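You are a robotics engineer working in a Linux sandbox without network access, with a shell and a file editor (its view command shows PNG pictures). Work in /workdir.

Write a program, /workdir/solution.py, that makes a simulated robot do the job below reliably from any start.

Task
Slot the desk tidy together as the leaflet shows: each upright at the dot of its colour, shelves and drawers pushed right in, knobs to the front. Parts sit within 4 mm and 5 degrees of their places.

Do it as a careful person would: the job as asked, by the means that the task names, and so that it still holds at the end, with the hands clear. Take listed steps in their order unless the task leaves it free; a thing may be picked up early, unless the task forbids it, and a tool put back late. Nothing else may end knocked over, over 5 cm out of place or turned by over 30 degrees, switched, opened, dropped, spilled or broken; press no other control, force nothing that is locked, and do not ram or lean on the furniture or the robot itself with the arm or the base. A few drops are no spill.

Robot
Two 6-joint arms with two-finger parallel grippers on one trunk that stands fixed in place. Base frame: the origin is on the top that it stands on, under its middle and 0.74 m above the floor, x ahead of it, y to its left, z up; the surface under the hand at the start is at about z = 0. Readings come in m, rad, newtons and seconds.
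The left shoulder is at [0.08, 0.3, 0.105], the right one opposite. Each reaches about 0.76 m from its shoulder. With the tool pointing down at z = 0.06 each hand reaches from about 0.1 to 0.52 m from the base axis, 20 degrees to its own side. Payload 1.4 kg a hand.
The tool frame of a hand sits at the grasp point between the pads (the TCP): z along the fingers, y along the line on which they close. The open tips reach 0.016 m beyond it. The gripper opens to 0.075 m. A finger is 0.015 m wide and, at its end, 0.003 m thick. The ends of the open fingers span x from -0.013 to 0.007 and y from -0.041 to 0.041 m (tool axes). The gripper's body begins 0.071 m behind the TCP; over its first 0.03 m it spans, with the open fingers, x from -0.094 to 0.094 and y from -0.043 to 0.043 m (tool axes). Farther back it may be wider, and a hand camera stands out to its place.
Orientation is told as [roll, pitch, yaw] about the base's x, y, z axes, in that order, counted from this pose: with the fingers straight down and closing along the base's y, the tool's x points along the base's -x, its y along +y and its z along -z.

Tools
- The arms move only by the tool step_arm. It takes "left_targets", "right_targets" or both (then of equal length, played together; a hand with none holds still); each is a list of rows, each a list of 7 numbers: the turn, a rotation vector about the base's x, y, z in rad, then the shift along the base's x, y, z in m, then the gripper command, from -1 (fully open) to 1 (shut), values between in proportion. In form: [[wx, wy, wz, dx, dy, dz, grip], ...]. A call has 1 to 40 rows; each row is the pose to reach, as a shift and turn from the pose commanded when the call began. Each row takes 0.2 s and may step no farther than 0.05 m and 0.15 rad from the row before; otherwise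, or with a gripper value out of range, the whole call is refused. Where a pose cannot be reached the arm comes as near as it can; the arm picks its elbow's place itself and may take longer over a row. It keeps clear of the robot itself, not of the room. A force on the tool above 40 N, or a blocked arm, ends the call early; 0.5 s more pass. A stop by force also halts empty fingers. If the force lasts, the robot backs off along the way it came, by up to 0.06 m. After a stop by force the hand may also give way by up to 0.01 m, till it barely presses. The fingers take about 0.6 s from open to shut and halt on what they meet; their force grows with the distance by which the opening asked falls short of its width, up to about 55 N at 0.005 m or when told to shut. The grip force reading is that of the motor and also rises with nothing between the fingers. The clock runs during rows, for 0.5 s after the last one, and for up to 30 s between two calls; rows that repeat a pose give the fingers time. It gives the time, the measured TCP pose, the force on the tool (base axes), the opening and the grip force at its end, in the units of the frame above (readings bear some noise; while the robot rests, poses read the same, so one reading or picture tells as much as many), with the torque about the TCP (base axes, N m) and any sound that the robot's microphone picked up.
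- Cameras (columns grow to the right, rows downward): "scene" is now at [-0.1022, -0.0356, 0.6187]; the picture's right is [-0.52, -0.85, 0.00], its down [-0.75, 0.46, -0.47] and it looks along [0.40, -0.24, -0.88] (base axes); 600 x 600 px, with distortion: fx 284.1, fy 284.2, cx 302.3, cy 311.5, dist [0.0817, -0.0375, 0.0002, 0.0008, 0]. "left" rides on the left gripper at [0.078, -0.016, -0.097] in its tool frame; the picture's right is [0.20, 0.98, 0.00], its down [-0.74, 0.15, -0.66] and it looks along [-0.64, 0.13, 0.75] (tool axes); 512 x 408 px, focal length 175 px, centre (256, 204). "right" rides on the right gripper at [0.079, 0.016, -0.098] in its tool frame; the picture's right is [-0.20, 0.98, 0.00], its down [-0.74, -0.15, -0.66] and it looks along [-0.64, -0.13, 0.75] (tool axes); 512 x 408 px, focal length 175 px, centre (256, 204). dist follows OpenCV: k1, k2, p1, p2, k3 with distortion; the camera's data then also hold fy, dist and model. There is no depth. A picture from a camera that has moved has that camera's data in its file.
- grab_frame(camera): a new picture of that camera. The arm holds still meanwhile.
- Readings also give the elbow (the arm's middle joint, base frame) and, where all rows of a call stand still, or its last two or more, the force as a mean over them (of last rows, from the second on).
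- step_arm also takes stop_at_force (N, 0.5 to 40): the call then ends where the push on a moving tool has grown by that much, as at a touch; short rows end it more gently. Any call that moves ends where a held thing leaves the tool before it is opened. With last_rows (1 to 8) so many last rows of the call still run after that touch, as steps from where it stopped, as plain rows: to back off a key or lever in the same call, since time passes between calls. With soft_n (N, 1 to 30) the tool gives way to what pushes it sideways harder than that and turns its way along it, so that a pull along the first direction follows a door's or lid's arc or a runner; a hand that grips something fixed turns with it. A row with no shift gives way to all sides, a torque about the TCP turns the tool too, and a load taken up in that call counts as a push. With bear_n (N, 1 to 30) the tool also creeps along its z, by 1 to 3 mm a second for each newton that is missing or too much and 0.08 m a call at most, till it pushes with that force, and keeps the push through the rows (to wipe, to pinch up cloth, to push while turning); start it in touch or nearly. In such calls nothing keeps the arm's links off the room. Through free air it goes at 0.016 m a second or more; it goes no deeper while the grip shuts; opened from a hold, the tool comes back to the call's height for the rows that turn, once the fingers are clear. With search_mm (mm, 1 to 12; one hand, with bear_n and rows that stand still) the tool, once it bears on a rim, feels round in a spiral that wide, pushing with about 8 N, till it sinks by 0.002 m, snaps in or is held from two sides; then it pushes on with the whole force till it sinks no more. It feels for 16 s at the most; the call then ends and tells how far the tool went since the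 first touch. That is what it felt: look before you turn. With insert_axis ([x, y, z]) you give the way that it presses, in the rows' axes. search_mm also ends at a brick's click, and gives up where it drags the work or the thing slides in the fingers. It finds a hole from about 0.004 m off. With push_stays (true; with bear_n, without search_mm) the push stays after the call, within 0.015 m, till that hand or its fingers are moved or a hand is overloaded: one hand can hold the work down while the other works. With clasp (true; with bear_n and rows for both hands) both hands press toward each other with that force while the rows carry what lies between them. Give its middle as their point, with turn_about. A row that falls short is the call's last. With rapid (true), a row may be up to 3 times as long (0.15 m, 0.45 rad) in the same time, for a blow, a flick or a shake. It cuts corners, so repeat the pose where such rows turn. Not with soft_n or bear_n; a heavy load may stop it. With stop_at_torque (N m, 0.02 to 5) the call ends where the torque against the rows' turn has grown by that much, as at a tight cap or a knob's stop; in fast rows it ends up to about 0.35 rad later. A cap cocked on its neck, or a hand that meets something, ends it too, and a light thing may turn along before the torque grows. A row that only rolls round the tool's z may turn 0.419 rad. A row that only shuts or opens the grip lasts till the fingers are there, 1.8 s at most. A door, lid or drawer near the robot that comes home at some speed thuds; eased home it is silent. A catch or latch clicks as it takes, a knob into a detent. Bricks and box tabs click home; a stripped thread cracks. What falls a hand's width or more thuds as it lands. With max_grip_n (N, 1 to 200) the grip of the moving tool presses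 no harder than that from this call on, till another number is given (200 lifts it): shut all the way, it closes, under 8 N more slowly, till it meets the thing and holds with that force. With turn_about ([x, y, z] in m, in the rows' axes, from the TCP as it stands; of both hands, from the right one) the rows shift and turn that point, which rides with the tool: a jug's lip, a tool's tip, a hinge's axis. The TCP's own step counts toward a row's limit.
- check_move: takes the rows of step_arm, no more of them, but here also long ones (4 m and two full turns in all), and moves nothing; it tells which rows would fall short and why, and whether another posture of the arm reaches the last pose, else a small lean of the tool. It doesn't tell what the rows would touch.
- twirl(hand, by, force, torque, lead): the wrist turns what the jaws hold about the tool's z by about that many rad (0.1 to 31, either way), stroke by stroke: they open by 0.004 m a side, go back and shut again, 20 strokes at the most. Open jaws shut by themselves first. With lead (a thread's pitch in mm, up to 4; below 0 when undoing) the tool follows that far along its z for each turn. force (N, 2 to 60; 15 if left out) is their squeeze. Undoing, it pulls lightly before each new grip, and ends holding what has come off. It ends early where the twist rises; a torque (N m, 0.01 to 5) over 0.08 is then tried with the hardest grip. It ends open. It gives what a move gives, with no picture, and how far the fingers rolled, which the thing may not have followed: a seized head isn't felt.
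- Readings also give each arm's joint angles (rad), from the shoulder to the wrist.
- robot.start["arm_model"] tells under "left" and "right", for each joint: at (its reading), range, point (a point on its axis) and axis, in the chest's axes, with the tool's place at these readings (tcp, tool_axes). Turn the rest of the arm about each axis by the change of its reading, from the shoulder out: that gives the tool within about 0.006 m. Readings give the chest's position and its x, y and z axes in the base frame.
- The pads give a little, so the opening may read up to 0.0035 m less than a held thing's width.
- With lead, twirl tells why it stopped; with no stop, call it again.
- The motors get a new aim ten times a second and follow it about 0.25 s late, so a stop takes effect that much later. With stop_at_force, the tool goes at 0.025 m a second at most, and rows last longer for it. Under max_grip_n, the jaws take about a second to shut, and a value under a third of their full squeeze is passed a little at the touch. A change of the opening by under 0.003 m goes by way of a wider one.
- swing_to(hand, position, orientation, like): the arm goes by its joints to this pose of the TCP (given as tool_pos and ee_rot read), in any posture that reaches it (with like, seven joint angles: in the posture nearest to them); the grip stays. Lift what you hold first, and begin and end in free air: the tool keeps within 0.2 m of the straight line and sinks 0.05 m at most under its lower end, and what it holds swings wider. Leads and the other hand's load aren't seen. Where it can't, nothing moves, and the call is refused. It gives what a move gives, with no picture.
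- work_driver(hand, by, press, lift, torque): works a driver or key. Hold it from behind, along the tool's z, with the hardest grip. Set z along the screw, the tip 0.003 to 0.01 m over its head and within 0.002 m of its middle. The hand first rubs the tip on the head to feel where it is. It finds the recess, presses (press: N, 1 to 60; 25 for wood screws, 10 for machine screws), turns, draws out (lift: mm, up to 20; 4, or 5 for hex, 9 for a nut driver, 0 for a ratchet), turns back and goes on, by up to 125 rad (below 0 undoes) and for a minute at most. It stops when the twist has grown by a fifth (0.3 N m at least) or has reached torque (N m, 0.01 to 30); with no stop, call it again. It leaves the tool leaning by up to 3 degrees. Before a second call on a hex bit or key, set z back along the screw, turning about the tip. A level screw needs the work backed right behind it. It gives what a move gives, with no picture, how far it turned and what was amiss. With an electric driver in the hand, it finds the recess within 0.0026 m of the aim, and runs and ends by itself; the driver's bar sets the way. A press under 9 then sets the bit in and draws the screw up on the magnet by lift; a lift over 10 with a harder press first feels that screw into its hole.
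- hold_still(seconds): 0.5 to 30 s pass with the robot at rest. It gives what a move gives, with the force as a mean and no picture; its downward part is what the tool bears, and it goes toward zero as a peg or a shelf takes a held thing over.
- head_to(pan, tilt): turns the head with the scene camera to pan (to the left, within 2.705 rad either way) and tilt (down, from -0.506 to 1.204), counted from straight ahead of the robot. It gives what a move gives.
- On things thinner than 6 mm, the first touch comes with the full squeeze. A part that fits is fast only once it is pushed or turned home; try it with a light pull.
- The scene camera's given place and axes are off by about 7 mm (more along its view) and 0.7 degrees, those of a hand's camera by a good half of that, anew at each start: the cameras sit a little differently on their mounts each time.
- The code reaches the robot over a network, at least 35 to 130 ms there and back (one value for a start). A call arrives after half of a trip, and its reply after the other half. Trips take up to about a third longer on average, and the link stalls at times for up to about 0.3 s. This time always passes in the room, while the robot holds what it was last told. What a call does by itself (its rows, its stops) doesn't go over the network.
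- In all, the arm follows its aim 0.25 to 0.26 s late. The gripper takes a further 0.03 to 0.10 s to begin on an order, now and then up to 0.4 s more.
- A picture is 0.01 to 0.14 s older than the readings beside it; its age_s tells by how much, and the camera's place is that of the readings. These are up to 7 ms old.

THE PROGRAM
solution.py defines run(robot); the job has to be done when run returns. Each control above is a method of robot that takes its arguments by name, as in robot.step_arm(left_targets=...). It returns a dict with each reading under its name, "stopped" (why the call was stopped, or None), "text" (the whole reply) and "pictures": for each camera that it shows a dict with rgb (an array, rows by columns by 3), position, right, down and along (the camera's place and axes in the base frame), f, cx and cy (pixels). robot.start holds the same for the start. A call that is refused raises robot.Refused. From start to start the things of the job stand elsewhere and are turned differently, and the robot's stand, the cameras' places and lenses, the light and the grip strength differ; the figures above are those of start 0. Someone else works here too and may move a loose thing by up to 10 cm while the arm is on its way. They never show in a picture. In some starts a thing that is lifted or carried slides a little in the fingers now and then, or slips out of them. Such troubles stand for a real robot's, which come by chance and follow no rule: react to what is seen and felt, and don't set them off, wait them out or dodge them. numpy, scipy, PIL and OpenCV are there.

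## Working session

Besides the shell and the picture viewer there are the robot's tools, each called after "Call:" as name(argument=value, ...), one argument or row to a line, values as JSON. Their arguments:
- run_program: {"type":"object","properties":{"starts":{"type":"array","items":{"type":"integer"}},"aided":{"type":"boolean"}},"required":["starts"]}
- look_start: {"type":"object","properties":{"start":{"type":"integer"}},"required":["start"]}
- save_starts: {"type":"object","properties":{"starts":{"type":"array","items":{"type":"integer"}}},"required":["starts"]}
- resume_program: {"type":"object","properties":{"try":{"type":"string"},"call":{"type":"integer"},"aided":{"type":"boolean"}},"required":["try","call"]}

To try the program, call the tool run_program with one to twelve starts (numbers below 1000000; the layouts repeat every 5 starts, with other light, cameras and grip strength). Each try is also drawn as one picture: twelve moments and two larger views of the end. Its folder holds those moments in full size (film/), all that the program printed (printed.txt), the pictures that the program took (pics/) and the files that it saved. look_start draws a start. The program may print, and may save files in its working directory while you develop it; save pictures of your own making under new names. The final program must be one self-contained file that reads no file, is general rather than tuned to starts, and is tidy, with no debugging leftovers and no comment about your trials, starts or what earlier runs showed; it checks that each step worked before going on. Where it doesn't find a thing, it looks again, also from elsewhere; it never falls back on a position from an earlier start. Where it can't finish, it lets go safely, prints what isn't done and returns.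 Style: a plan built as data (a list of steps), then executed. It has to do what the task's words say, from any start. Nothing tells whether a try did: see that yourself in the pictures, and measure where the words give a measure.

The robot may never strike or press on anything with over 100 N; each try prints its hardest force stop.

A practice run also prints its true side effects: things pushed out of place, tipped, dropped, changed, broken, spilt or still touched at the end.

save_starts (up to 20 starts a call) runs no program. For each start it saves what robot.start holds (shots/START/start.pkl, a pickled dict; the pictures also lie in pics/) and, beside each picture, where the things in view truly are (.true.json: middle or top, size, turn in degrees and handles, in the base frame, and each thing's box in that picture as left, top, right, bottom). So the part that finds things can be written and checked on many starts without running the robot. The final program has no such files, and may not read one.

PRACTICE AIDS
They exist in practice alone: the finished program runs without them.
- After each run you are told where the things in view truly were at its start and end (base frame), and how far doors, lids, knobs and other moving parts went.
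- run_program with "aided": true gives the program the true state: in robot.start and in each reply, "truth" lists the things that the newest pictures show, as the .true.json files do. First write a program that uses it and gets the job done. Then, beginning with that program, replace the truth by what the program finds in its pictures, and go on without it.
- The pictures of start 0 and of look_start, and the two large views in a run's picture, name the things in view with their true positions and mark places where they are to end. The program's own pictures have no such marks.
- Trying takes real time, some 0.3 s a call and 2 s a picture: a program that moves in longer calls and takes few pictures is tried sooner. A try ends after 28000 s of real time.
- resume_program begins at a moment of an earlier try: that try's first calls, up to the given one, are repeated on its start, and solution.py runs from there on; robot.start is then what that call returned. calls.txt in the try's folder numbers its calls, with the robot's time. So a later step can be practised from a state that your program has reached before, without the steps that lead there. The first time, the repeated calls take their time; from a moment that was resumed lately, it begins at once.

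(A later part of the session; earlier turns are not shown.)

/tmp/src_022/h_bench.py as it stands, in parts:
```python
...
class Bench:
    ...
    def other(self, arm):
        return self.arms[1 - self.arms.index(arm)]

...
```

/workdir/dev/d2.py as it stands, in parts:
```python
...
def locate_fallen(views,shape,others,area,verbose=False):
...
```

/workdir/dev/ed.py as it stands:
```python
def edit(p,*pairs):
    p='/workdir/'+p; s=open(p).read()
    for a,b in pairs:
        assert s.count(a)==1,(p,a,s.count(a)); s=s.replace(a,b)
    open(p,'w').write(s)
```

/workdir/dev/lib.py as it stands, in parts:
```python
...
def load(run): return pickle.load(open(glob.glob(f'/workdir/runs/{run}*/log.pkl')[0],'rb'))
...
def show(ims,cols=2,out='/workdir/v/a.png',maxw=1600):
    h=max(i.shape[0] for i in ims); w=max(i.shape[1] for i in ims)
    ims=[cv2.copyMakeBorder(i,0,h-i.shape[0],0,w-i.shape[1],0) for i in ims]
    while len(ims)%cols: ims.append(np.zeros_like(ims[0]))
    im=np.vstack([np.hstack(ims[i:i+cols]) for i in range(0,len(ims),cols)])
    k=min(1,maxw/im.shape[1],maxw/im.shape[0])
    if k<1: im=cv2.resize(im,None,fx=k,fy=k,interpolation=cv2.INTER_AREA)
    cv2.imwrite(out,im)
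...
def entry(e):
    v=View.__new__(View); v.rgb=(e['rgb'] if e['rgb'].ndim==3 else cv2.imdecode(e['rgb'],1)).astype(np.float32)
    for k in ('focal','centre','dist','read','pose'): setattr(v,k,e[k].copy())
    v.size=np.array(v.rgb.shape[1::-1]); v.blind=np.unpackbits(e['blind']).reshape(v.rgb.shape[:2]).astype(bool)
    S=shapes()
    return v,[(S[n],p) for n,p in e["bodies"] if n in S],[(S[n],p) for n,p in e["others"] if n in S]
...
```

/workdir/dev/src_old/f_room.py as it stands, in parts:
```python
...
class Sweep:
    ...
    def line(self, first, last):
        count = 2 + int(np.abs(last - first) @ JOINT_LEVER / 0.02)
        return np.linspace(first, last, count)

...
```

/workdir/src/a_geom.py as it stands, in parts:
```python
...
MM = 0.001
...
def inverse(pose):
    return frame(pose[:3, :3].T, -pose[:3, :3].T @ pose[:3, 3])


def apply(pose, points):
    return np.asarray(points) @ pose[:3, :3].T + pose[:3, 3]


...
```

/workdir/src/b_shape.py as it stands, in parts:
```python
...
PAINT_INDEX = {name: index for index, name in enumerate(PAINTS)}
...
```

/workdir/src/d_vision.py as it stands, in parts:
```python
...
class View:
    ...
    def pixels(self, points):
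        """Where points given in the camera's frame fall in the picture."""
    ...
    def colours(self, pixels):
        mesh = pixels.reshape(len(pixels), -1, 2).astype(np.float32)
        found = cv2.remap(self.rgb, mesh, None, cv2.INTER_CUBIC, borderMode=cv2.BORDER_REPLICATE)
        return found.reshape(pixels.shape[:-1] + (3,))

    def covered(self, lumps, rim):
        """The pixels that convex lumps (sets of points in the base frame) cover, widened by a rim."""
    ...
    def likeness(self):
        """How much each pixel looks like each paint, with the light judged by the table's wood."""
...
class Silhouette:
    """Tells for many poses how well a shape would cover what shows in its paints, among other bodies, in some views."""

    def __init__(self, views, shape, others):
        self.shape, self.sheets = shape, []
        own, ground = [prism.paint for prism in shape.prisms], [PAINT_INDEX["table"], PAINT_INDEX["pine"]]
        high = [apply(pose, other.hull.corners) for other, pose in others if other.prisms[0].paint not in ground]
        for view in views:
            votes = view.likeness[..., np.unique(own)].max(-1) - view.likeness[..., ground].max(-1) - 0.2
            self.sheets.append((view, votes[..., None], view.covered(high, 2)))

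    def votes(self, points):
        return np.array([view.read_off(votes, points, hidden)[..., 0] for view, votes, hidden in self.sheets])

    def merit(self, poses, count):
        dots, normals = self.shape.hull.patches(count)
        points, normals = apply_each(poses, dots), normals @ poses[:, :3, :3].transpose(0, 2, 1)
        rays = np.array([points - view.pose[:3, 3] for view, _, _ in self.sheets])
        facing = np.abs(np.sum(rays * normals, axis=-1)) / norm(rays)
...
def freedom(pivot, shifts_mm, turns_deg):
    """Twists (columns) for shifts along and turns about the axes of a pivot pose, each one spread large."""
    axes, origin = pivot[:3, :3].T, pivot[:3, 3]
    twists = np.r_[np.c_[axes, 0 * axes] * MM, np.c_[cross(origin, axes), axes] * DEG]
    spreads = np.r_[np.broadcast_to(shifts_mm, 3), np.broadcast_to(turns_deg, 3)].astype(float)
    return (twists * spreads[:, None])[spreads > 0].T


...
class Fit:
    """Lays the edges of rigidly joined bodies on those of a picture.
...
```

```bash
cd /workdir; cat dev/d2.py; echo ------; cat dev/e5.py; echo ------; cat dev/e4.py; echo ------; cat dev/prelude.py; echo -----; cat dev/lib.py; echo; echo -----; cat dev/stub.py; cat dev/stubs.sh
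```

```text
from lib import *
import os
def locate_fallen(views,shape,others,area,verbose=False):
    S=Silhouette(views,shape,others); found=[]
    for pose in S.likely_poses(area):
        qs=[];ws=[]; m0=S.merit(pose[None],150)[0]
        order=sorted(views[:3],key=lambda v:Outline(v,[(shape,pose)],others,2).count)
        p=pose
        for v in order[1:]:
            pivot=p@shift(*shape.middle); ppm=MM*v.focal[0]/norm(v.pose[:3,3]-pivot[:3,3])
            f=Fit(v,[(shape,p)],freedom(pivot,4,4),others,round(4+10*ppm))
            pts,paints,_=sketch([(shape,f.motion@p)],v.pose[:3,3])
            col=colour_votes(v.likeness_at(pts,v.blind),paints,False).mean()
            qs.append((f.quality,f.count,col))
            if f.quality>0.45: p=f.motion@p
        q=np.array(qs); found.append((q[:,0].mean()+0.5*q[:,2].mean()+m0,m0,q,p))
    found.sort(key=lambda e:-e[0])
    if verbose:
        for s,m,q,p in found: print('   ',round(s,2),round(m,2),q.round(2).tolist(),tw(p@shift(*shape.middle)))
    return found
if __name__=='__main__':
  ims=[]
  for run in sys.argv[1:]:
    run,*only=run.split('@')
    L=[e for e in load(run) if e['tag'].startswith('drop')]; extra=[]
    for k in range(0,len(L),4):
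        E=[entry(e) for e in L[k:k+4]]; views=[e[0] for e in E]; shape,pose=E[0][1][0]; others=[o for o in E[0][2] if o[1][2,3]>-0.1]+extra
        t=time.time(); c=apply(pose,shape.middle)[:2]
        F=locate_fallen(views,shape,others,c+[[-0.2],[0.2]],bool(only) and only[0] in L[k]['tag']); s,m,q,p=F[0]
        print(run,L[k]['tag'],round(time.time()-t,1),'s',round(s,2),round(m,2),q.round(2).tolist(),tw(p@shift(*shape.middle)))
        v=max(views[:3],key=lambda v:Outline(v,[(shape,p)],others,2).count)
        im=draw(v,[(shape,p)],others,s=3,rot=False,pad=25); kk=300/max(im.shape[:2]); im=cv2.resize(im,None,fx=kk,fy=kk,interpolation=cv2.INTER_AREA); cv2.putText(im,run[2:3]+run[9:]+L[k]['tag'][4:],(5,15),0,.5,(0,255,255)); ims.append(im)
        extra.append((shape,p))
  show(ims,6,maxw=1800,out=os.environ.get('OUT','/workdir/v/a.png'))
------
# drop test: how do parts land, and what do the cameras show
class Dropped(Exception): pass
FAR_AT = [None]
_move = Arm.move
def move(arm, path):
    if FAR_AT[0] is None: return _move(arm, path)
    path = np.array(path); pos = arm.link.pose(path)[:, :3, 3]
    n = max(2, int(np.searchsorted(np.r_[0, np.cumsum(norm(np.diff(pos, axis=0)))], FAR_AT[0]))); FAR_AT[0] = None
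    _move(arm, path[:n]); arm.set_fingers(min(arm.opening + 0.008, 0.075)); arm.send([arm.aim] * 3)
    raise Dropped()
Arm.move = move
def peek(*a): pass
def peek_push(*a): pass
def run(robot):
    b = Bench(robot); rng = np.random.default_rng(int(abs(robot.start['left_tool_pos'][0] * 1e4 + robot.start['right_tool_pos'][1] * 1e4 + robot.start['pictures']['scene']['rgb'].sum())))
    out = []
    try:
        survey(b, None); place_base(b, None)
        for step in [FITTINGS[k] for k in (int(rng.integers(1, 5)), 0, 5, 12, 7, int(rng.integers(1, 5)))]:
            try:
                b.stand_back(); b.glance()
                hold, stop = best_move(b, step, SCANT) or (None, None)
                if not hold or not pick(b, hold): continue
                part = hold.part; far = FAR_AT[0] = rng.uniform(0.03, 0.22)
                try:
                    b.reach(hold.arm, (b.base.pose @ step.seat(-25) if stop is None else at(z=25) @ (stop[1] if stop[0] is None else stop[0].pose @ stop[1])) @ inverse(part.seat))
                except Dropped: pass
                pose = part.pose; debug('DROP', part.name, round(far, 2), tw(pose)); b.hold = None
                part.put(*hold.origin); origin = part.pose
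                views = []
                for arm, p in islice(b.viewpoints(np.array([*apply(pose, part.shape.middle)[:2], 0.12]), 0.12), 3):
                    b.reach(arm, p); views.append(arm.look())
                b.stand_back(); views.append(b.head.look())
                for v in views: keep('drop ' + part.name, v, [(part.shape, pose), (part.shape, origin)], [t.body for t in b.known() if t is not part])
                part.put(b.base, at(z=-500))
            except Trouble as t:
                debug('TROUBLE', t); FAR_AT[0] = None; let_go(b)
    finally: save_log()
------
PEEK = False
def peek(t, tag, play=None):
    a = t.hold.arm; F = t.mouth[:3, :3].T @ a.force * t.signs; m = t.measured; seen = ''
    if PEEK and play != 0:
        with supposing(t.bench):
            view = a.look(); b = t.bench; r = b.base
            fit = Fit(view, b.group(r, r.pose), freedom(view.pose, 2, 0.6), b.strangers(r), 8)
            r.seat = fit.motion @ r.pose
            refit_held(b, t.hold, view); seen = t.measured
    debug(f'  > {tag:8s}', m, 'F', F.round(1), 'seen', seen)
_run = run
def run(robot):
    try: _run(robot)
    finally: save_log()
def peek_push(b, a, step, depth): debug('  > nudge', round(depth, 1), ((b.base.pose @ step.mouth)[:3, :3].T @ a.force).round(1))
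------
import pickle, sys
np.set_printoptions(precision=2, suppress=True, linewidth=170)
LOG = []
def tw(T):
    t = pose_twist(T); return np.round(np.r_[t[:3] / MM, t[3:] / DEG], 2)
NOW = [0]
DEBUG = open('debug.txt', 'w', buffering=1) if __name__ != '__main__' and 'STUB' not in globals() else None
np.set_printoptions(legacy='1.25')
def debug(*a): print(f'{NOW[0]:6.1f}', *a, file=DEBUG)
NAMES = {}
def keep(tag, view, bodies, others, fit=None):
    if not hasattr(view, 'kept'): view.kept = cv2.imencode('.jpg', view.rgb.round().astype(np.uint8), [cv2.IMWRITE_JPEG_QUALITY, 96])[1]
    LOG.append(dict(tag=tag, t=NOW[0], rgb=view.kept, focal=view.focal, centre=view.centre, dist=view.dist, read=view.read, pose=view.pose.copy(), blind=np.packbits(view.blind),
        bodies=[(NAMES.get(id(s)), p) for s, p in bodies], others=[(NAMES.get(id(s)), p) for s, p in others], motion=None if fit is None else fit.motion, quality=None if fit is None else fit.quality))
TRACE = []
def trace(a):
    r = a.reply; h = a.hand; NOW[0] = r['t']
    if r['stopped'] or 'reach' in r['text'] or 'sound' in r['text'] or 'heard' in r['text']: debug('NOTE', r['stopped'], [l for l in r['text'].split('\n') if not l.startswith(('left_', 'right_', 'chest', 'head', 't:'))])
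    TRACE.append(dict(hand=h, t=r['t'], aim=a.aim.copy(), reading=a.joints.copy(), way=a.way.copy(), force=a.force.copy(), torque=np.array(r[h + '_torque']), q=np.array(r[h + '_joint angles']), pos=np.array(r[h+'_tool_pos']), text=r['text'][-300:]))
def which_layout(robot):
    L = robot.start.get('truth', [dict(name='desk tidy base', centre=(0.247, 0.114))])
    while isinstance(L, dict): L = L.get('things') or L.get('scene') or sum((v if isinstance(v, list) else [] for v in L.values()), [])
    c = [t['centre'] for t in L if t['name'] == 'desk tidy base'][0]
    return int(np.argmin([np.hypot(c[0] - x, c[1] - y) for x, y, _ in LAYOUTS['base']]))
def save_log():
    pickle.dump(TRACE, open('trace.pkl', 'wb'))
    pickle.dump(LOG, open('log.pkl', 'wb'))
TRUE = {'desk tidy base': 'base', 'long board holder': 'long holder', 'short board holder': 'short holder', 'desk tidy leaflet': 'leaflet',
        'pink mini drawer': 'pink drawer', 'green mini drawer': 'mint drawer', 'purple mini drawer': 'purple drawer'}
LAYOUTS = {'base': [(0.257,-0.309,-95),(0.297,0.102,-74),(0.248,0.089,-84),(0.247,0.114,-91),(0.259,0.105,-112)],
 'long holder': [(0.42,-0.063,-93),(0.387,0.402,-89),(0.416,0.364,-94),(0.421,0.387,-90),(0.386,0.404,-75)],
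 'short holder': [(0.327,-0.526,-90),(0.318,-0.13,-65),(0.2,-0.143,-88),(0.235,-0.119,-73),(0.146,-0.13,-68)],
 'shelf rest': [(0.171,-0.009,-65),(0.194,0.38,-69),(0.24,0.366,-85),(0.223,0.405,-77),(0.192,0.385,-101)],
 'pink drawer': [(0.18,-0.607,-117),(0.205,-0.274,-92),(0.224,-0.276,-92),(0.22,-0.269,-87),(0.237,-0.275,-94)],
 'mint drawer': [(0.194,-0.76,-120),(0.276,-0.393,-54),(0.199,-0.367,-89),(0.197,-0.368,-118),(0.254,-0.379,-55)],
 'purple drawer': [(0.452,-0.693,-85),(0.416,-0.303,-103),(0.362,-0.252,-83),(0.405,-0.18,-102),(0.48,-0.176,-73)]}
def set_layout(b, n):
    T = b.things
    NAMES.update({id(t.shape): k for k, t in T.items()})
    for k, v in LAYOUTS.items():
        T[k].put(None, on_table(v[n][0], v[n][1], v[n][2] * DEG) @ shift(y=0.006 * ('drawer' in k)))
    for c, x in (('green', -57), ('red', -19), ('blue', 19), ('yellow', 57)): T[c + ' upright'].put(T['short holder'], shift(x * MM))
_kit = unpacked_kit
def unpacked_kit():
    things = _kit(); NAMES.update({id(t.shape): k for k, t in things.items()}); return things

def checkpoint(b, number):
    if 'STUB' in globals(): return ''
    name = lambda c: None if c is None else getattr(c, 'name', None) or c.hand
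    state = dict(number=number, t=NOW[0], things={k: (name(t.carrier), t.seat, t.place) for k, t in b.things.items()}, fitted={PLAN.index(s): p.name for s, p in b.fitted.items()}, doubt=b.doubt.matrix, head=(b.head.read, b.head.fix),
                 arms=[{k: v for k, v in vars(a).items() if k not in ('robot', 'link', 'told', 'reply')} for a in b.arms], links=[vars(a.link) for a in b.arms])
    pickle.dump(state, open(f'state{number}.pkl', 'wb')); return ''
def restore(b, state):
    owners = {**b.things, **{a.hand: a for a in b.arms}, None: None}
    for k, (c, seat, place) in state['things'].items(): t = b.things[k]; t.carrier, t.seat, t.place = owners[c], seat, place
    b.fitted = {PLAN[k]: b.things[p] for k, p in state['fitted'].items()}
    b.doubt.matrix = state['doubt']; b.head.read, b.head.fix = state['head']
    for a, v, l in zip(b.arms, state['arms'], state['links']): vars(a).update(v); vars(a.link).update(l)
-----
import glob,pickle,sys,time
for f in sorted(glob.glob('/workdir/src/[a-y]_*.py')): exec(compile(open(f).read(),f,'exec'))
np.set_printoptions(precision=3,suppress=True,linewidth=170)
def load(run): return pickle.load(open(glob.glob(f'/workdir/runs/{run}*/log.pkl')[0],'rb'))
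def draw(view,bodies,others=(),s=3,box=None,rot=True,pad=15,gain=1.0):
    o=Outline(view,bodies,others,2)
    im=np.clip(view.rgb[...,::-1]*gain,0,255).astype(np.uint8)
    if box is None:
        box=[0,0,*view.size] if not o.count else [*np.maximum(o.pixels.min(0)-pad,0).astype(int),*np.minimum(o.pixels.max(0)+pad,view.size).astype(int)]
    c=cv2.resize(im[box[1]:box[3],box[0]:box[2]],None,fx=s,fy=s,interpolation=cv2.INTER_CUBIC)
    if o.count:
        m,_=o.support(np.zeros(o.count),0.8)
        for p,k in zip(o.pixels,m):
            q=((p-box[:2]+0.5)*s-0.5)*8
            cv2.circle(c,(int(q[0]),int(q[1])),8,(0,255,0) if k>0.4 else (0,0,255),-1,cv2.LINE_AA,3)
    return c[::-1,::-1].copy() if rot else c
def show(ims,cols=2,out='/workdir/v/a.png',maxw=1600):
    h=max(i.shape[0] for i in ims); w=max(i.shape[1] for i in ims)
    ims=[cv2.copyMakeBorder(i,0,h-i.shape[0],0,w-i.shape[1],0) for i in ims]
    while len(ims)%cols: ims.append(np.zeros_like(ims[0]))
    im=np.vstack([np.hstack(ims[i:i+cols]) for i in range(0,len(ims),cols)])
    k=min(1,maxw/im.shape[1],maxw/im.shape[0])
    if k<1: im=cv2.resize(im,None,fx=k,fy=k,interpolation=cv2.INTER_AREA)
    cv2.imwrite(out,im)
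def tw(T): t=pose_twist(T); return np.round(np.r_[t[:3]/MM,t[3:]/DEG],2)
exec(open('/workdir/dev/prelude.py').read())
class FakeRobot: start=pickle.load(open('/workdir/shots/3/start.pkl','rb'))
_b=None
def shapes():
    global _b
    if _b is None: _b={k:t.shape for k,t in Bench(FakeRobot).things.items()}
    return _b
def entry(e):
    v=View.__new__(View); v.rgb=(e['rgb'] if e['rgb'].ndim==3 else cv2.imdecode(e['rgb'],1)).astype(np.float32)
    for k in ('focal','centre','dist','read','pose'): setattr(v,k,e[k].copy())
    v.size=np.array(v.rgb.shape[1::-1]); v.blind=np.unpackbits(e['blind']).reshape(v.rgb.shape[:2]).astype(bool)
    S=shapes()
    return v,[(S[n],p) for n,p in e["bodies"] if n in S],[(S[n],p) for n,p in e["others"] if n in S]
import json
def picture(path):
    p=json.load(open(path[:-4]+'.json')); p['rgb']=cv2.imread(path)[...,::-1].copy(); return p
def bench(n):
    b=Bench(FakeRobot); set_layout(b,n); return b

-----
"""kinematic stand-in: python3 stub.py START"""
import sys,pickle,time,os
import types
mod=types.ModuleType('sol'); sys.modules['sol']=mod; g=mod.__dict__; g['STUB']=1
exec(compile(open(os.environ.get('SOL','/workdir/solution.py')).read(),'/workdir/solution.py','exec'),g); globals().update({k:v for k,v in g.items() if not k.startswith('__')})
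BAND=np.array([6,15,15,14,12,12])*1e-3
class Robot:
    class Refused(Exception): pass
    def __init__(s,n):
        s.start=pickle.load(open(f'/workdir/shots/{n}/start.pkl','rb')); s.r=dict(s.start); s.t=0
        s.pose={h:frame(Rotation.from_euler('xyz',s.r[h+'_ee_rot']).as_matrix()@TOOL_DOWN,s.r[h+'_tool_pos']) for h in HANDS}
        s.q={h:Linkage(h).joints(s.pose[h]) for h in HANDS}
        s.mount={h:inverse(s.pose[h])@View(s.start['pictures'][h]).read for h in HANDS}
        s.thick={h:0 for h in HANDS}; s.looks=0; s.w={}; s.calls=0
    def step_arm(s,**k):
        s.calls+=1
        for h in HANDS:
            if h+'_targets' not in k: continue
            rows=np.array(k[h+'_targets']); assert len(rows)<=40 and np.isfinite(rows).all()
            P=s.pose[h]; prev=P
            for r in rows:
                Q=frame(turn(r[:3])@P[:3,:3],P[:3,3]+r[3:6]); d=pose_twist(inverse(prev)@Q); prev=Q
                assert norm(d[:3])<=.05 and norm(d[3:])<=.15,d
                c=Linkage(h).joints(Q); assert np.isfinite(c).all(); BAND=Linkage(h).friction(c)*1.05; s.q[h]=np.clip(s.q[h],c-BAND,c+BAND)
            s.pose[h]=Q; Q=Linkage(h).pose(s.q[h]); s.t+=.2*len(rows)+.6
            w=(1-r[6])/2*.075
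            if w==0 and s.w.setdefault(h,.075)>0:
                s.thick[h]=0; Q0=Q; Q=B[0].arms[HANDS.index(h)].link.pose(s.q[h])
                for t in B[0].known():
                    y=np.arange(-s.w[h]/2,s.w[h]/2,.0002); ins=t.shape.contains(apply(inverse(t.pose)@Q,np.c_[0*y,y,0*y+(.0125 if t.name=='base' else .009)]))
                    if 'upright' in t.name: ins=t.shape.hull.distance(apply(inverse(t.pose)@Q,np.c_[0*y,y,0*y+.009]))<0
                    if 'shelf' in t.name and t.name!='shelf rest': ins=np.any([t.shape.contains(apply(inverse(t.pose)@Q,np.c_[0*y,y,0*y+z])) for z in (.006,.009,.013)],0)
                    if ins.any() and t.name not in ('long holder','short holder','shelf rest'): s.thick[h]=max(s.thick[h],np.ptp(y[ins])-.0005)
            Q=Linkage(h).pose(s.q[h]); s.w[h]=w; s.r.update({h+'_tool_pos':Q[:3,3].tolist(),h+'_ee_rot':Rotation.from_matrix(Q[:3,:3]@TOOL_DOWN).as_euler('xyz').tolist(),h+'_opening':w if w else s.thick[h],'t':s.t})
        return dict(s.r)
    def grab_frame(s,camera):
        s.looks+=1
        p=dict(s.start['pictures'][camera])
        if camera!='scene':
            C=Linkage(camera).pose(s.q[camera])@s.mount[camera]; p.update(position=C[:3,3],right=C[:3,0],down=C[:3,1],along=C[:3,2])
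        return {'pictures':{camera:p}}
    def __getattr__(s,k): return lambda **kw: dict(s.r)
class FakeFit(Fit):
    def __init__(s,view,bodies,twists,others=(),reach=10,traced=None):
        s.amounts=np.zeros(twists.shape[1]); s.motion=np.eye(4); s.quality=.9; s.count=300; s.doubt=twists@twists.T*1e-2
g['Fit']=FakeFit
N=int(sys.argv[1]); B=[]
rng=np.random.default_rng(int(sys.argv[2]) if len(sys.argv)>2 else 0); DY=float(sys.argv[3]) if len(sys.argv)>3 else 0
def random_layout(dy):
    L={k:np.array(v,float) for k,v in LAYOUTS.items()}; kit=g['_kit'](); out={}
    for v in L.values(): v[0,1]+=.4
    cols=[Linkage(h).column for h in HANDS]+[(h,np.eye(4)) for h in TRUNK]
    def free(k,P,m):
        pts=apply(P,kit[k].shape.hull.dots(.01))[None]
        return gaps_to(cols+[(kit[j].shape.hull,p) for j,p in out.items() if j!=k],pts).min()>m and pts[0,:,0].max()<.53
    for k,v in L.items():
        lo,hi=v[:,:2].min(0)-.012,v[:,:2].max(0)+.012
        for _ in range(999):
            x,y=rng.uniform(lo,hi); P=on_table(x,y+dy,rng.uniform(-122,-55)*DEG)
            if free(k,P,.015): break
        out[k]=P
    if rng.random()<.5:
        k=rng.choice(['base','pink drawer','mint drawer','purple drawer'])
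        for _ in range(99):
            a=rng.uniform(0,6.28); d=rng.uniform(.04,.1); P=shift(d*np.cos(a),d*np.sin(a))@out[k]
            if free(k,P,.005): out[k]=P; print('moved',k); break
    print('layout',dy,{k:tw(p)[[0,1,5]].round().tolist() for k,p in out.items()}); return out
RANDOM=random_layout(DY) if 'RND' in os.environ else None
def locate(self,view,root,area,tilt):
    if RANDOM and not B:
        for a in self.arms: a.link.correct(np.r_[rng.normal(size=6)*(.5,.5,.6,2.3,1.5,2.7),0,0,0])
    B[:]=[self]
    if RANDOM: return RANDOM[root.name],.9
    x,y,w=LAYOUTS[root.name][N%5]; e=rng.normal(size=3)*(len(sys.argv)>2)
    return on_table(x+e[0]*.006,y+DY+e[1]*.006,(w+e[2]*6)*DEG)@shift(y=0.006*('drawer' in root.name)),0.9
Bench.locate=locate
def sort_uprights(b,v):
    for c,x in (('green',-57),('red',-19),('blue',19),('yellow',57)): b.things[c+' upright'].seat=at(x)
    return True
def enter(t):
    t.hold.arm.settle(t.tool(t.values(u=0,v=0,skew=0,tilt=0,w=0))); t.hold.arm.settle(t.tool(t.values(u=0,v=0,skew=0,tilt=0,w=t.hold.depth))); return True
Tuck.enter=enter
g['depth_in_picture']=lambda b,v,st:(.9,st.kind.depth if st.kind is PANEL else st.depth_of(b.fitted[st].seat))
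g['likely_bearing']=lambda v,G,t:np.zeros(t.shape[1]); g['leaflet_zones']=lambda v:[leaflet_zone(-1,1)]; g['sort_uprights']=sort_uprights; g['keep']=lambda *a:None; g['save_log']=lambda:None
if 'STOP' in os.environ:
    del g['PLAN'][2:]; g['attempt']=lambda b,s:s.action(b,s)
t=time.time(); r=Robot(N); g['run'](r); print('cpu',time.time()-t,'sim',r.t,'looks',r.looks,'calls',r.calls)
#!/bin/bash
cd /workdir/dev
echo "${STARTS:-0 6 2 3 4}" | tr ' ' '\n' | OMP_NUM_THREADS=1 OPENBLAS_NUM_THREADS=1 xargs -P2 -I{} sh -c "python3 stub.py {} $* > /tmp/s{}.txt 2>&1"
for n in ${STARTS:-0 6 2 3 4}; do echo "--- $n: poses tried $(grep -c 'base pose' /tmp/s$n.txt)"; grep "base pose" /tmp/s$n.txt | tail -1 | cut -c1-170; grep -E "Stopped|cpu|Error|File|together|route failed" /tmp/s$n.txt | cut -c1-150 | tail -5; done
```

```bash
cd /workdir/dev; cat > p_tmp.py <<'EOF'
from ed import edit
edit('src/d_vision.py',
('''    """Tells for many poses how well a shape would cover what shows in its paints, among other bodies, in some views."""

    def __init__(self, views, shape, others):
        self.shape, self.sheets = shape, []
        own, ground = [prism.paint for prism in shape.prisms], [PAINT_INDEX["table"], PAINT_INDEX["pine"]]
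        high = [apply(pose, other.hull.corners) for other, pose in others if other.prisms[0].paint not in ground]
        for view in views:
            votes = view.likeness[..., np.unique(own)].max(-1) - view.likeness[..., ground].max(-1) - 0.2
            self.sheets.append((view, votes[..., None], view.covered(high, 2)))
''','''    """Tells for many poses how well a shape would cover what shows in its paints, apart from some known lumps."""

    def __init__(self, views, shape, lumps):
        self.shape, self.sheets = shape, []
        own, wood = [shape.prisms[0].paint, shape.prisms[-1].paint], [PAINT_INDEX["table"], PAINT_INDEX["pine"]]
        for view in views:
            votes = view.likeness[..., own].max(-1) - view.likeness[..., wood].max(-1) - 0.2
            self.sheets.append((view, votes[..., None], view.covered(lumps, 2)))
'''))
EOF
python3 p_tmp.py
sed -i 's/S=Silhouette(views,shape,others); found=\[\]/S=Silhouette(views,shape,[apply(p,s.hull.corners) for s,p in others if s.prisms[0].paint!=PAINT_INDEX["pine"]]+[h.corners for h in map(lambda y:leaflet_zone(y,y+.1),np.arange(-1,1,.1))]); found=[]/' d2.py
sed -i 's/c+\[\[-0.2\],\[0.2\]\]/np.clip(c+[[-0.2],[0.2]],*TABLE)/' d2.py
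export OMP_NUM_THREADS=1 OPENBLAS_NUM_THREADS=1
(OUT=/workdir/v/a.png python3 d2.py 023_start2 023_start6 023_start0 024_start3 > /tmp/o1.txt 2>&1 &  OUT=/workdir/v/b.png python3 d2.py 024_start4 024_start6 024_start0 > /tmp/o2.txt 2>&1; wait); cat /tmp/o1.txt /tmp/o2.txt
```

```text
023_start2 drop pink drawer 3.6 s 1.25 0.15 [[0.78, 171.0, 0.58], [0.83, 195.0, 0.62]] [ 261.85 -263.19   25.32 -106.8   -33.71 -108.76]
023_start2 drop purple drawer 2.9 s 1.3 0.16 [[0.75, 143.0, 0.74], [0.79, 151.0, 0.72]] [ 480.81 -256.24   18.3  -165.05   71.2    -1.91]
023_start2 drop shelf 1 2.5 s 1.95 0.56 [[0.89, 132.0, 0.92], [0.94, 123.0, 0.99]] [ 327.58  400.13   13.63   17.8    -6.97 -133.9 ]
023_start2 drop shelf 2 2.5 s 1.95 0.56 [[0.92, 146.0, 0.92], [0.94, 149.0, 0.93]] [233.82 455.75  18.59   0.94  -0.58  94.82]
023_start2 drop lemon panel 2.5 s 1.34 0.15 [[0.84, 154.0, 0.75], [0.81, 148.0, 0.69]] [391.57 338.85  48.88 -48.84  96.36  98.99]
023_start6 drop mint drawer 2.8 s 1.52 0.24 [[0.93, 252.0, 0.74], [0.9, 273.0, 0.74]] [ 341.22 -417.37   16.9    -0.23   -0.88  -48.82]
023_start6 drop purple drawer 2.8 s 0.97 0.13 [[0.56, 139.0, 0.61], [0.58, 157.0, 0.47]] [ 490.47 -248.05   28.84   29.48 -171.44    4.81]
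023_start6 drop shelf 1 2.5 s 1.89 0.44 [[0.99, 136.0, 0.95], [0.98, 140.0, 0.94]] [ 173.94  519.06   12.8   123.91 -106.43   24.86]
023_start6 drop shelf 2 2.6 s 1.92 0.51 [[0.94, 129.0, 0.94], [0.94, 122.0, 0.96]] [168.33 462.68  13.51   5.28   1.09 -75.36]
023_start6 drop lemon panel 2.5 s 1.51 0.31 [[0.85, 146.0, 0.73], [0.87, 149.0, 0.65]] [306.31 341.82  14.92 -82.77 -75.99  53.29]
023_start0 drop mint drawer 2.9 s 1.29 0.12 [[0.89, 237.0, 0.42], [0.91, 307.0, 0.65]] [ 265.36 -769.43   18.74   -0.69   -0.09 -101.51]
023_start0 drop purple drawer 2.8 s 1.31 0.12 [[0.87, 137.0, 0.65], [0.88, 139.0, 0.61]] [ 475.04 -686.06   16.88  146.41 -104.21   -0.36]
023_start0 drop shelf 3 2.6 s 1.86 0.57 [[0.84, 122.0, 0.91], [0.79, 112.0, 0.99]] [ 210.11  -58.7    18.09  -89.37 -155.52   -0.08]
023_start0 drop shelf 2 2.7 s 1.8 0.39 [[0.94, 121.0, 0.93], [0.94, 133.0, 0.94]] [ 225.43    4.56   15.72  -77.08 -154.85   19.3 ]
023_start0 drop lemon panel 2.7 s 1.61 0.35 [[0.91, 105.0, 0.68], [0.92, 150.0, 0.71]] [348.57  76.78  12.4   81.32 -35.24  -5.33]
024_start3 drop yellow upright 3.3 s 1.41 0.27 [[0.59, 161.0, 0.94], [0.76, 199.0, 0.92]] [ 331.66 -131.45   17.73  -93.9   -52.65  -77.52]
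024_start3 drop back board 2.6 s 0.46 0.13 [[0.21, 74.0, 0.26], [0.13, 76.0, 0.38]] [486.28 384.57   5.29  79.9  -49.9  -50.85]
024_start3 drop shelf 1 2.7 s 1.67 0.33 [[0.87, 97.0, 0.94], [0.86, 123.0, 0.95]] [291.55 432.21  13.19  -9.99  10.35 -73.59]
024_start3 drop red upright 3.6 s 1.0 0.07 [[0.65, 243.0, 0.89], [0.4, 267.0, 0.75]] [258.48 -79.59  81.   -93.79  63.29 -48.35]
024_start4 drop yellow upright 3.2 s 1.56 0.32 [[0.86, 186.0, 0.67], [0.82, 223.0, 0.91]] [ 296.44 -148.58    2.49  -58.53   76.36   58.65]
024_start4 drop back board 2.6 s 1.16 0.24 [[0.33, 119.0, 0.7], [0.79, 156.0, 0.73]] [476.84 308.27  19.62  58.17  60.94  70.06]
024_start4 drop panda rail 2.8 s 1.21 0.1 [[0.66, 277.0, 0.84], [0.72, 283.0, 0.87]] [404.63 360.26  57.97   0.87  -0.13 -76.24]
024_start4 drop shelf 1 2.3 s 1.8 0.47 [[0.91, 119.0, 0.89], [0.84, 128.0, 0.9]] [271.21 566.95   5.17   1.64  -0.55  92.23]
024_start4 drop blue upright 3.2 s 0.94 0.13 [[0.42, 123.0, 0.73], [0.41, 155.0, 0.86]] [298.75 -23.76  27.73   4.71 -88.1  -19.  ]
024_start6 drop yellow upright 3.0 s 1.04 0.26 [[0.46, 138.0, 0.76], [0.35, 215.0, 0.74]] [414.18 -67.96  14.02 -79.73  48.05  55.26]
024_start6 drop back board 2.5 s 0.54 0.07 [[0.45, 182.0, -0.04], [0.66, 205.0, -0.29]] [ 494.85  367.52   56.96  101.95 -108.32  -33.87]
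024_start6 drop panda rail 2.6 s 1.45 0.28 [[0.83, 145.0, 0.54], [0.9, 207.0, 0.68]] [351.56 237.03  10.61 102.61 -30.21 -27.89]
024_start6 drop purple drawer 2.8 s 1.37 0.1 [[0.89, 264.0, 0.76], [0.9, 266.0, 0.75]] [ 490.56 -292.31   18.54    0.7     0.2  -132.15]
024_start6 drop shelf 1 2.3 s 1.9 0.45 [[0.99, 140.0, 0.94], [0.97, 136.0, 0.94]] [176.82 523.98  11.84 -14.23 -16.39 -80.44]
024_start6 drop green upright 3.1 s 0.77 0.08 [[0.37, 225.0, 0.64], [0.4, 353.0, 0.61]] [ 468.34   49.92   63.6    36.7  -133.22  107.91]
024_start0 drop yellow upright 2.6 s 0.21 0.0 [[0.22, 80.0, 0.32], [0.23, 115.0, -0.37]] [ 462.75 -790.68   74.74  162.48   19.79   27.69]
024_start0 drop back board 2.7 s 1.08 0.09 [[0.6, 212.0, 0.87], [0.49, 228.0, 0.87]] [ 472.27 -179.88   52.1  -133.37 -112.39    3.56]
024_start0 drop purple drawer 2.9 s 1.3 0.17 [[0.85, 213.0, 0.58], [0.82, 214.0, 0.61]] [ 454.85 -701.5    17.14   -0.84    0.47   83.48]
024_start0 drop shelf 3 2.5 s 2.05 0.61 [[0.95, 143.0, 0.97], [0.97, 129.0, 0.95]] [ 240.39 -102.81   15.88   -0.46   -0.87   95.77]
024_start0 drop green upright 3.8 s 1.02 0.05 [[0.62, 328.0, 0.75], [0.48, 348.0, 0.92]] [ 300.18 -418.62   88.27    2.42   -2.94 -132.  ]
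```

View /workdir/v/a.png

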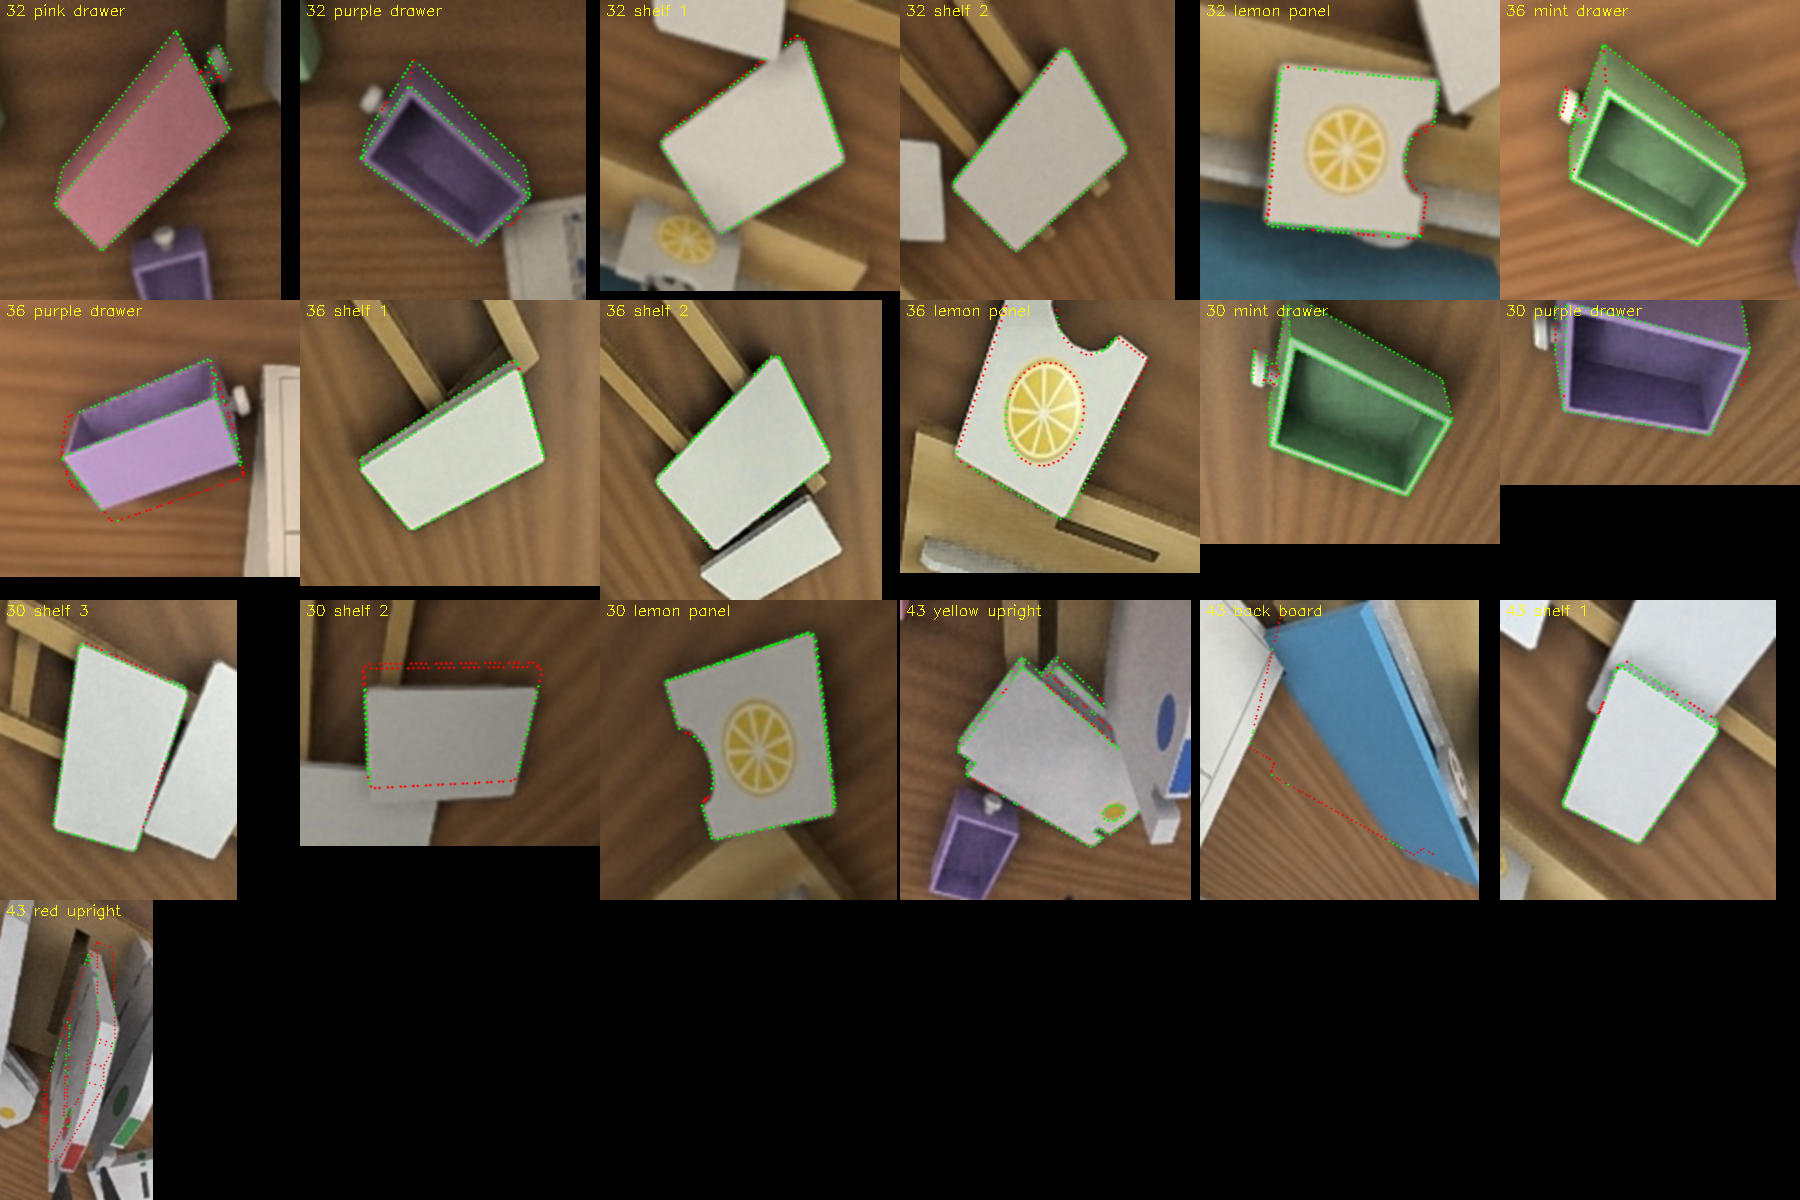

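View /workdir/v/b.png

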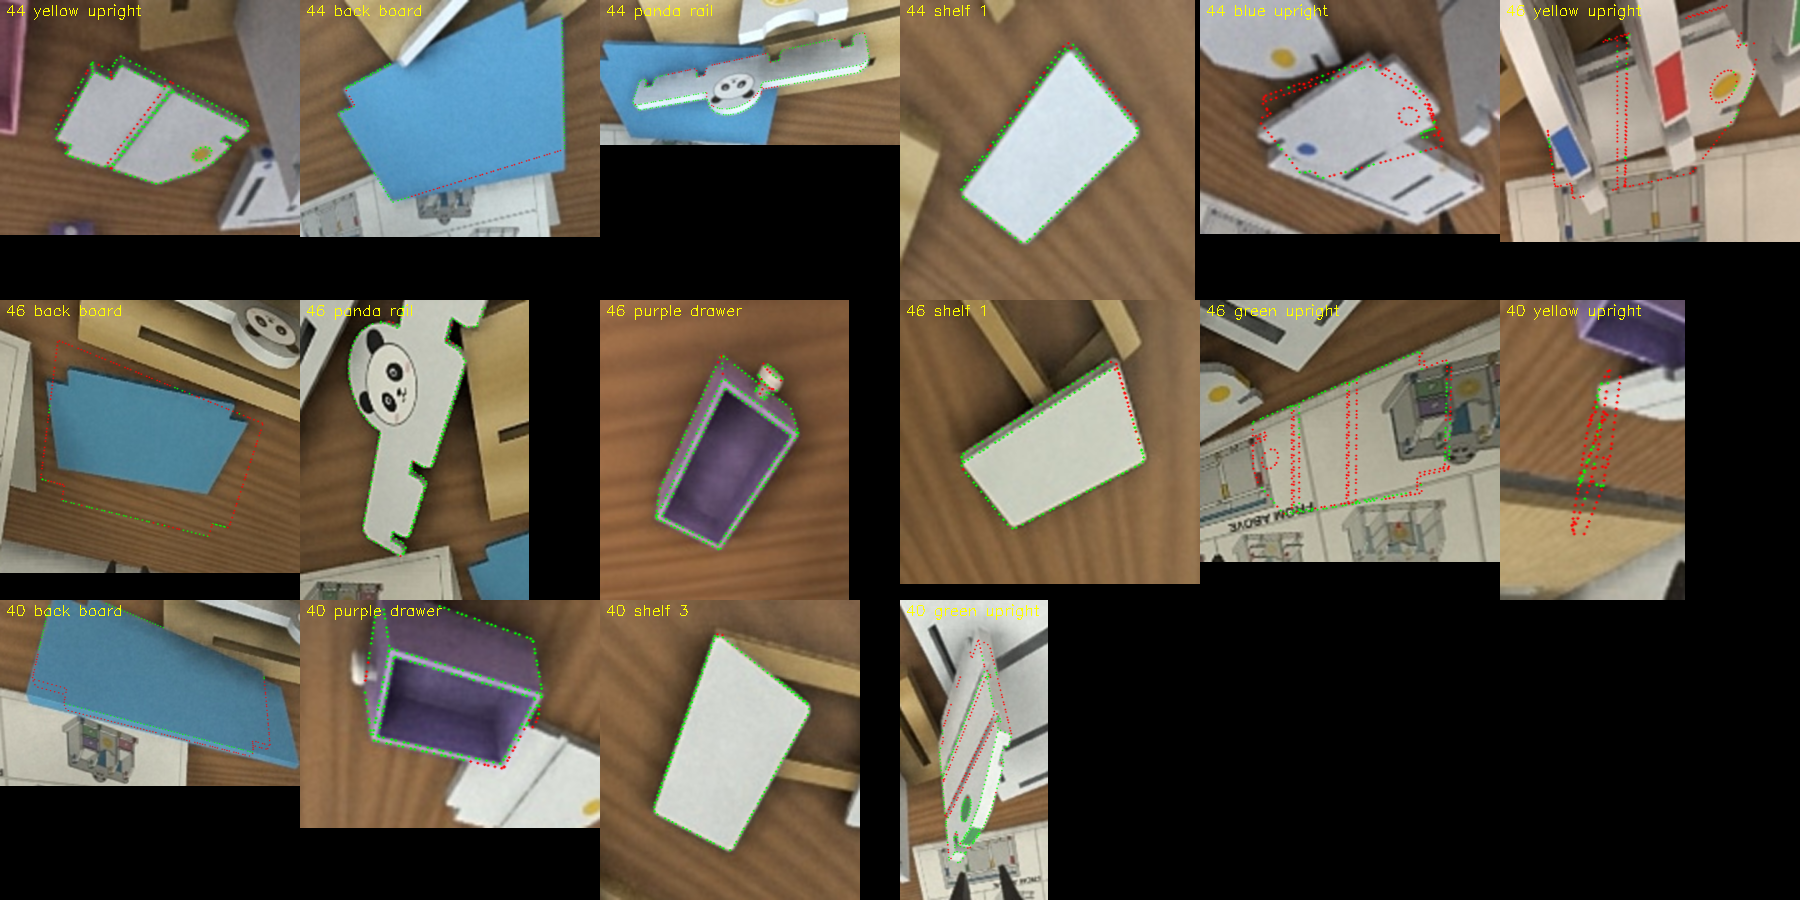

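```bash
cd /workdir/dev; cat > t1.py <<'EOF'
from d2 import *
ims=[]
def rect(v,p,y):
    xs,zs=np.meshgrid(np.arange(-35,35,0.1),np.arange(72,2,-0.1))
    P=apply(inverse(v.pose)@p,np.stack([xs,0*xs+y,zs],-1)*MM)
    im=np.clip(v.colours(v.pixels(P)),0,255).astype(np.uint8)[...,::-1].copy()
    for k in range(-30,31,10): cv2.line(im,(350+10*k,0),(350+10*k,699),(0,255,0),1)
    for k in range(10,71,10): cv2.line(im,(0,720-10*k),(699,720-10*k),(0,255,0),1); cv2.putText(im,str(k),(2,718-10*k),0,.6,(0,0,255),2)
    return im
L=[e for e in load('024_start6') if e['tag']=='drop panda rail']
E=[entry(e) for e in L]; views=[e[0] for e in E]; shape,pose=E[0][1][0]; others=[o for o in E[0][2] if o[1][2,3]>-0.1]
c=apply(pose,shape.middle)[:2]
p=locate_fallen(views,shape,others,c+[[-.2],[.2]])[0][3]
for v in views[:3]:
    f=Fit(v,[(shape,p)],freedom(p,2,2),others,6); q=f.motion@p
    print(f.quality,q[2,1]); ims.append(rect(v,q,3*np.sign(q[2,1])))
show(ims,3)
EOF
python3 t1.py
```

```text
0.15819123996185752 -0.5471852092641755
0.2972703927707722 -0.5093528996428913
0.21772923054318474 -0.5659728524397163
```

View /workdir/v/a.png

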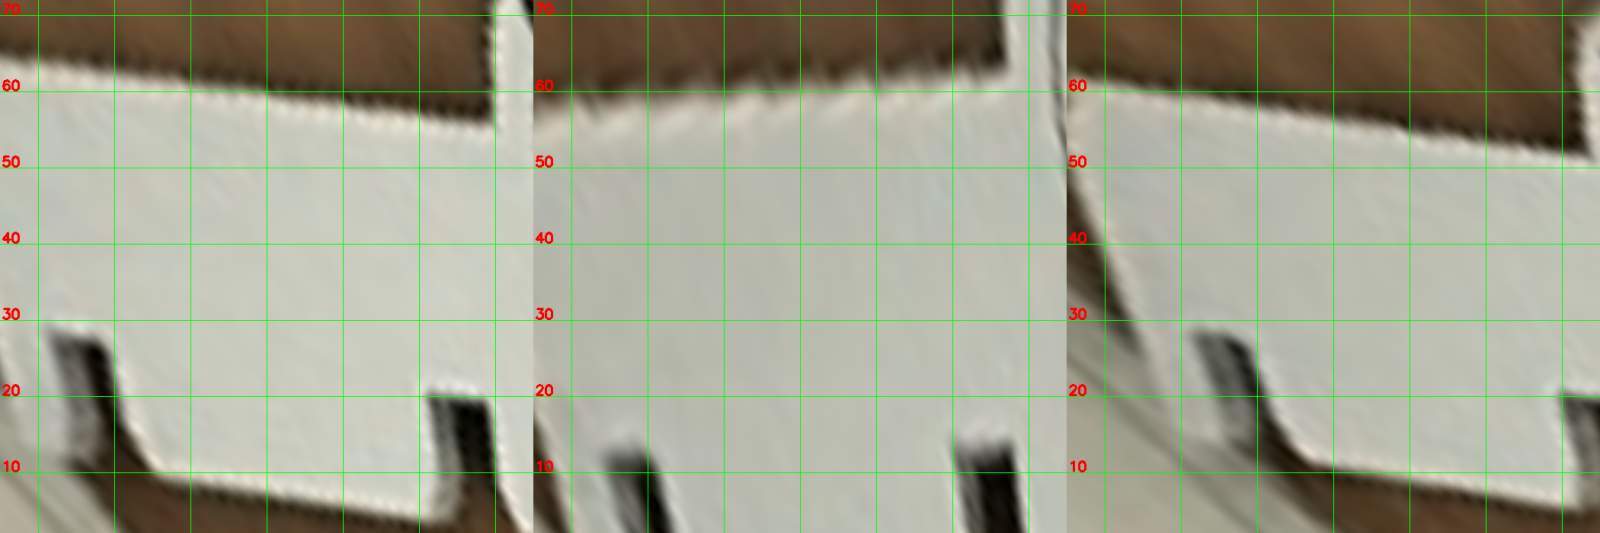

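```bash
cd /workdir/dev; sed -i 's/^p=locate_fallen.*/p=twist_pose(np.r_[np.array([351.56,237.03,10.61])*MM,np.array([102.61,-30.21,-27.89])*DEG])@shift(*-shape.middle)/' t1.py; python3 t1.py
```

```text
0.9479174467278596 0.9583560741688472
0.9031135116023079 0.9613496130265601
0.9153613299251232 0.9589213649651616
```

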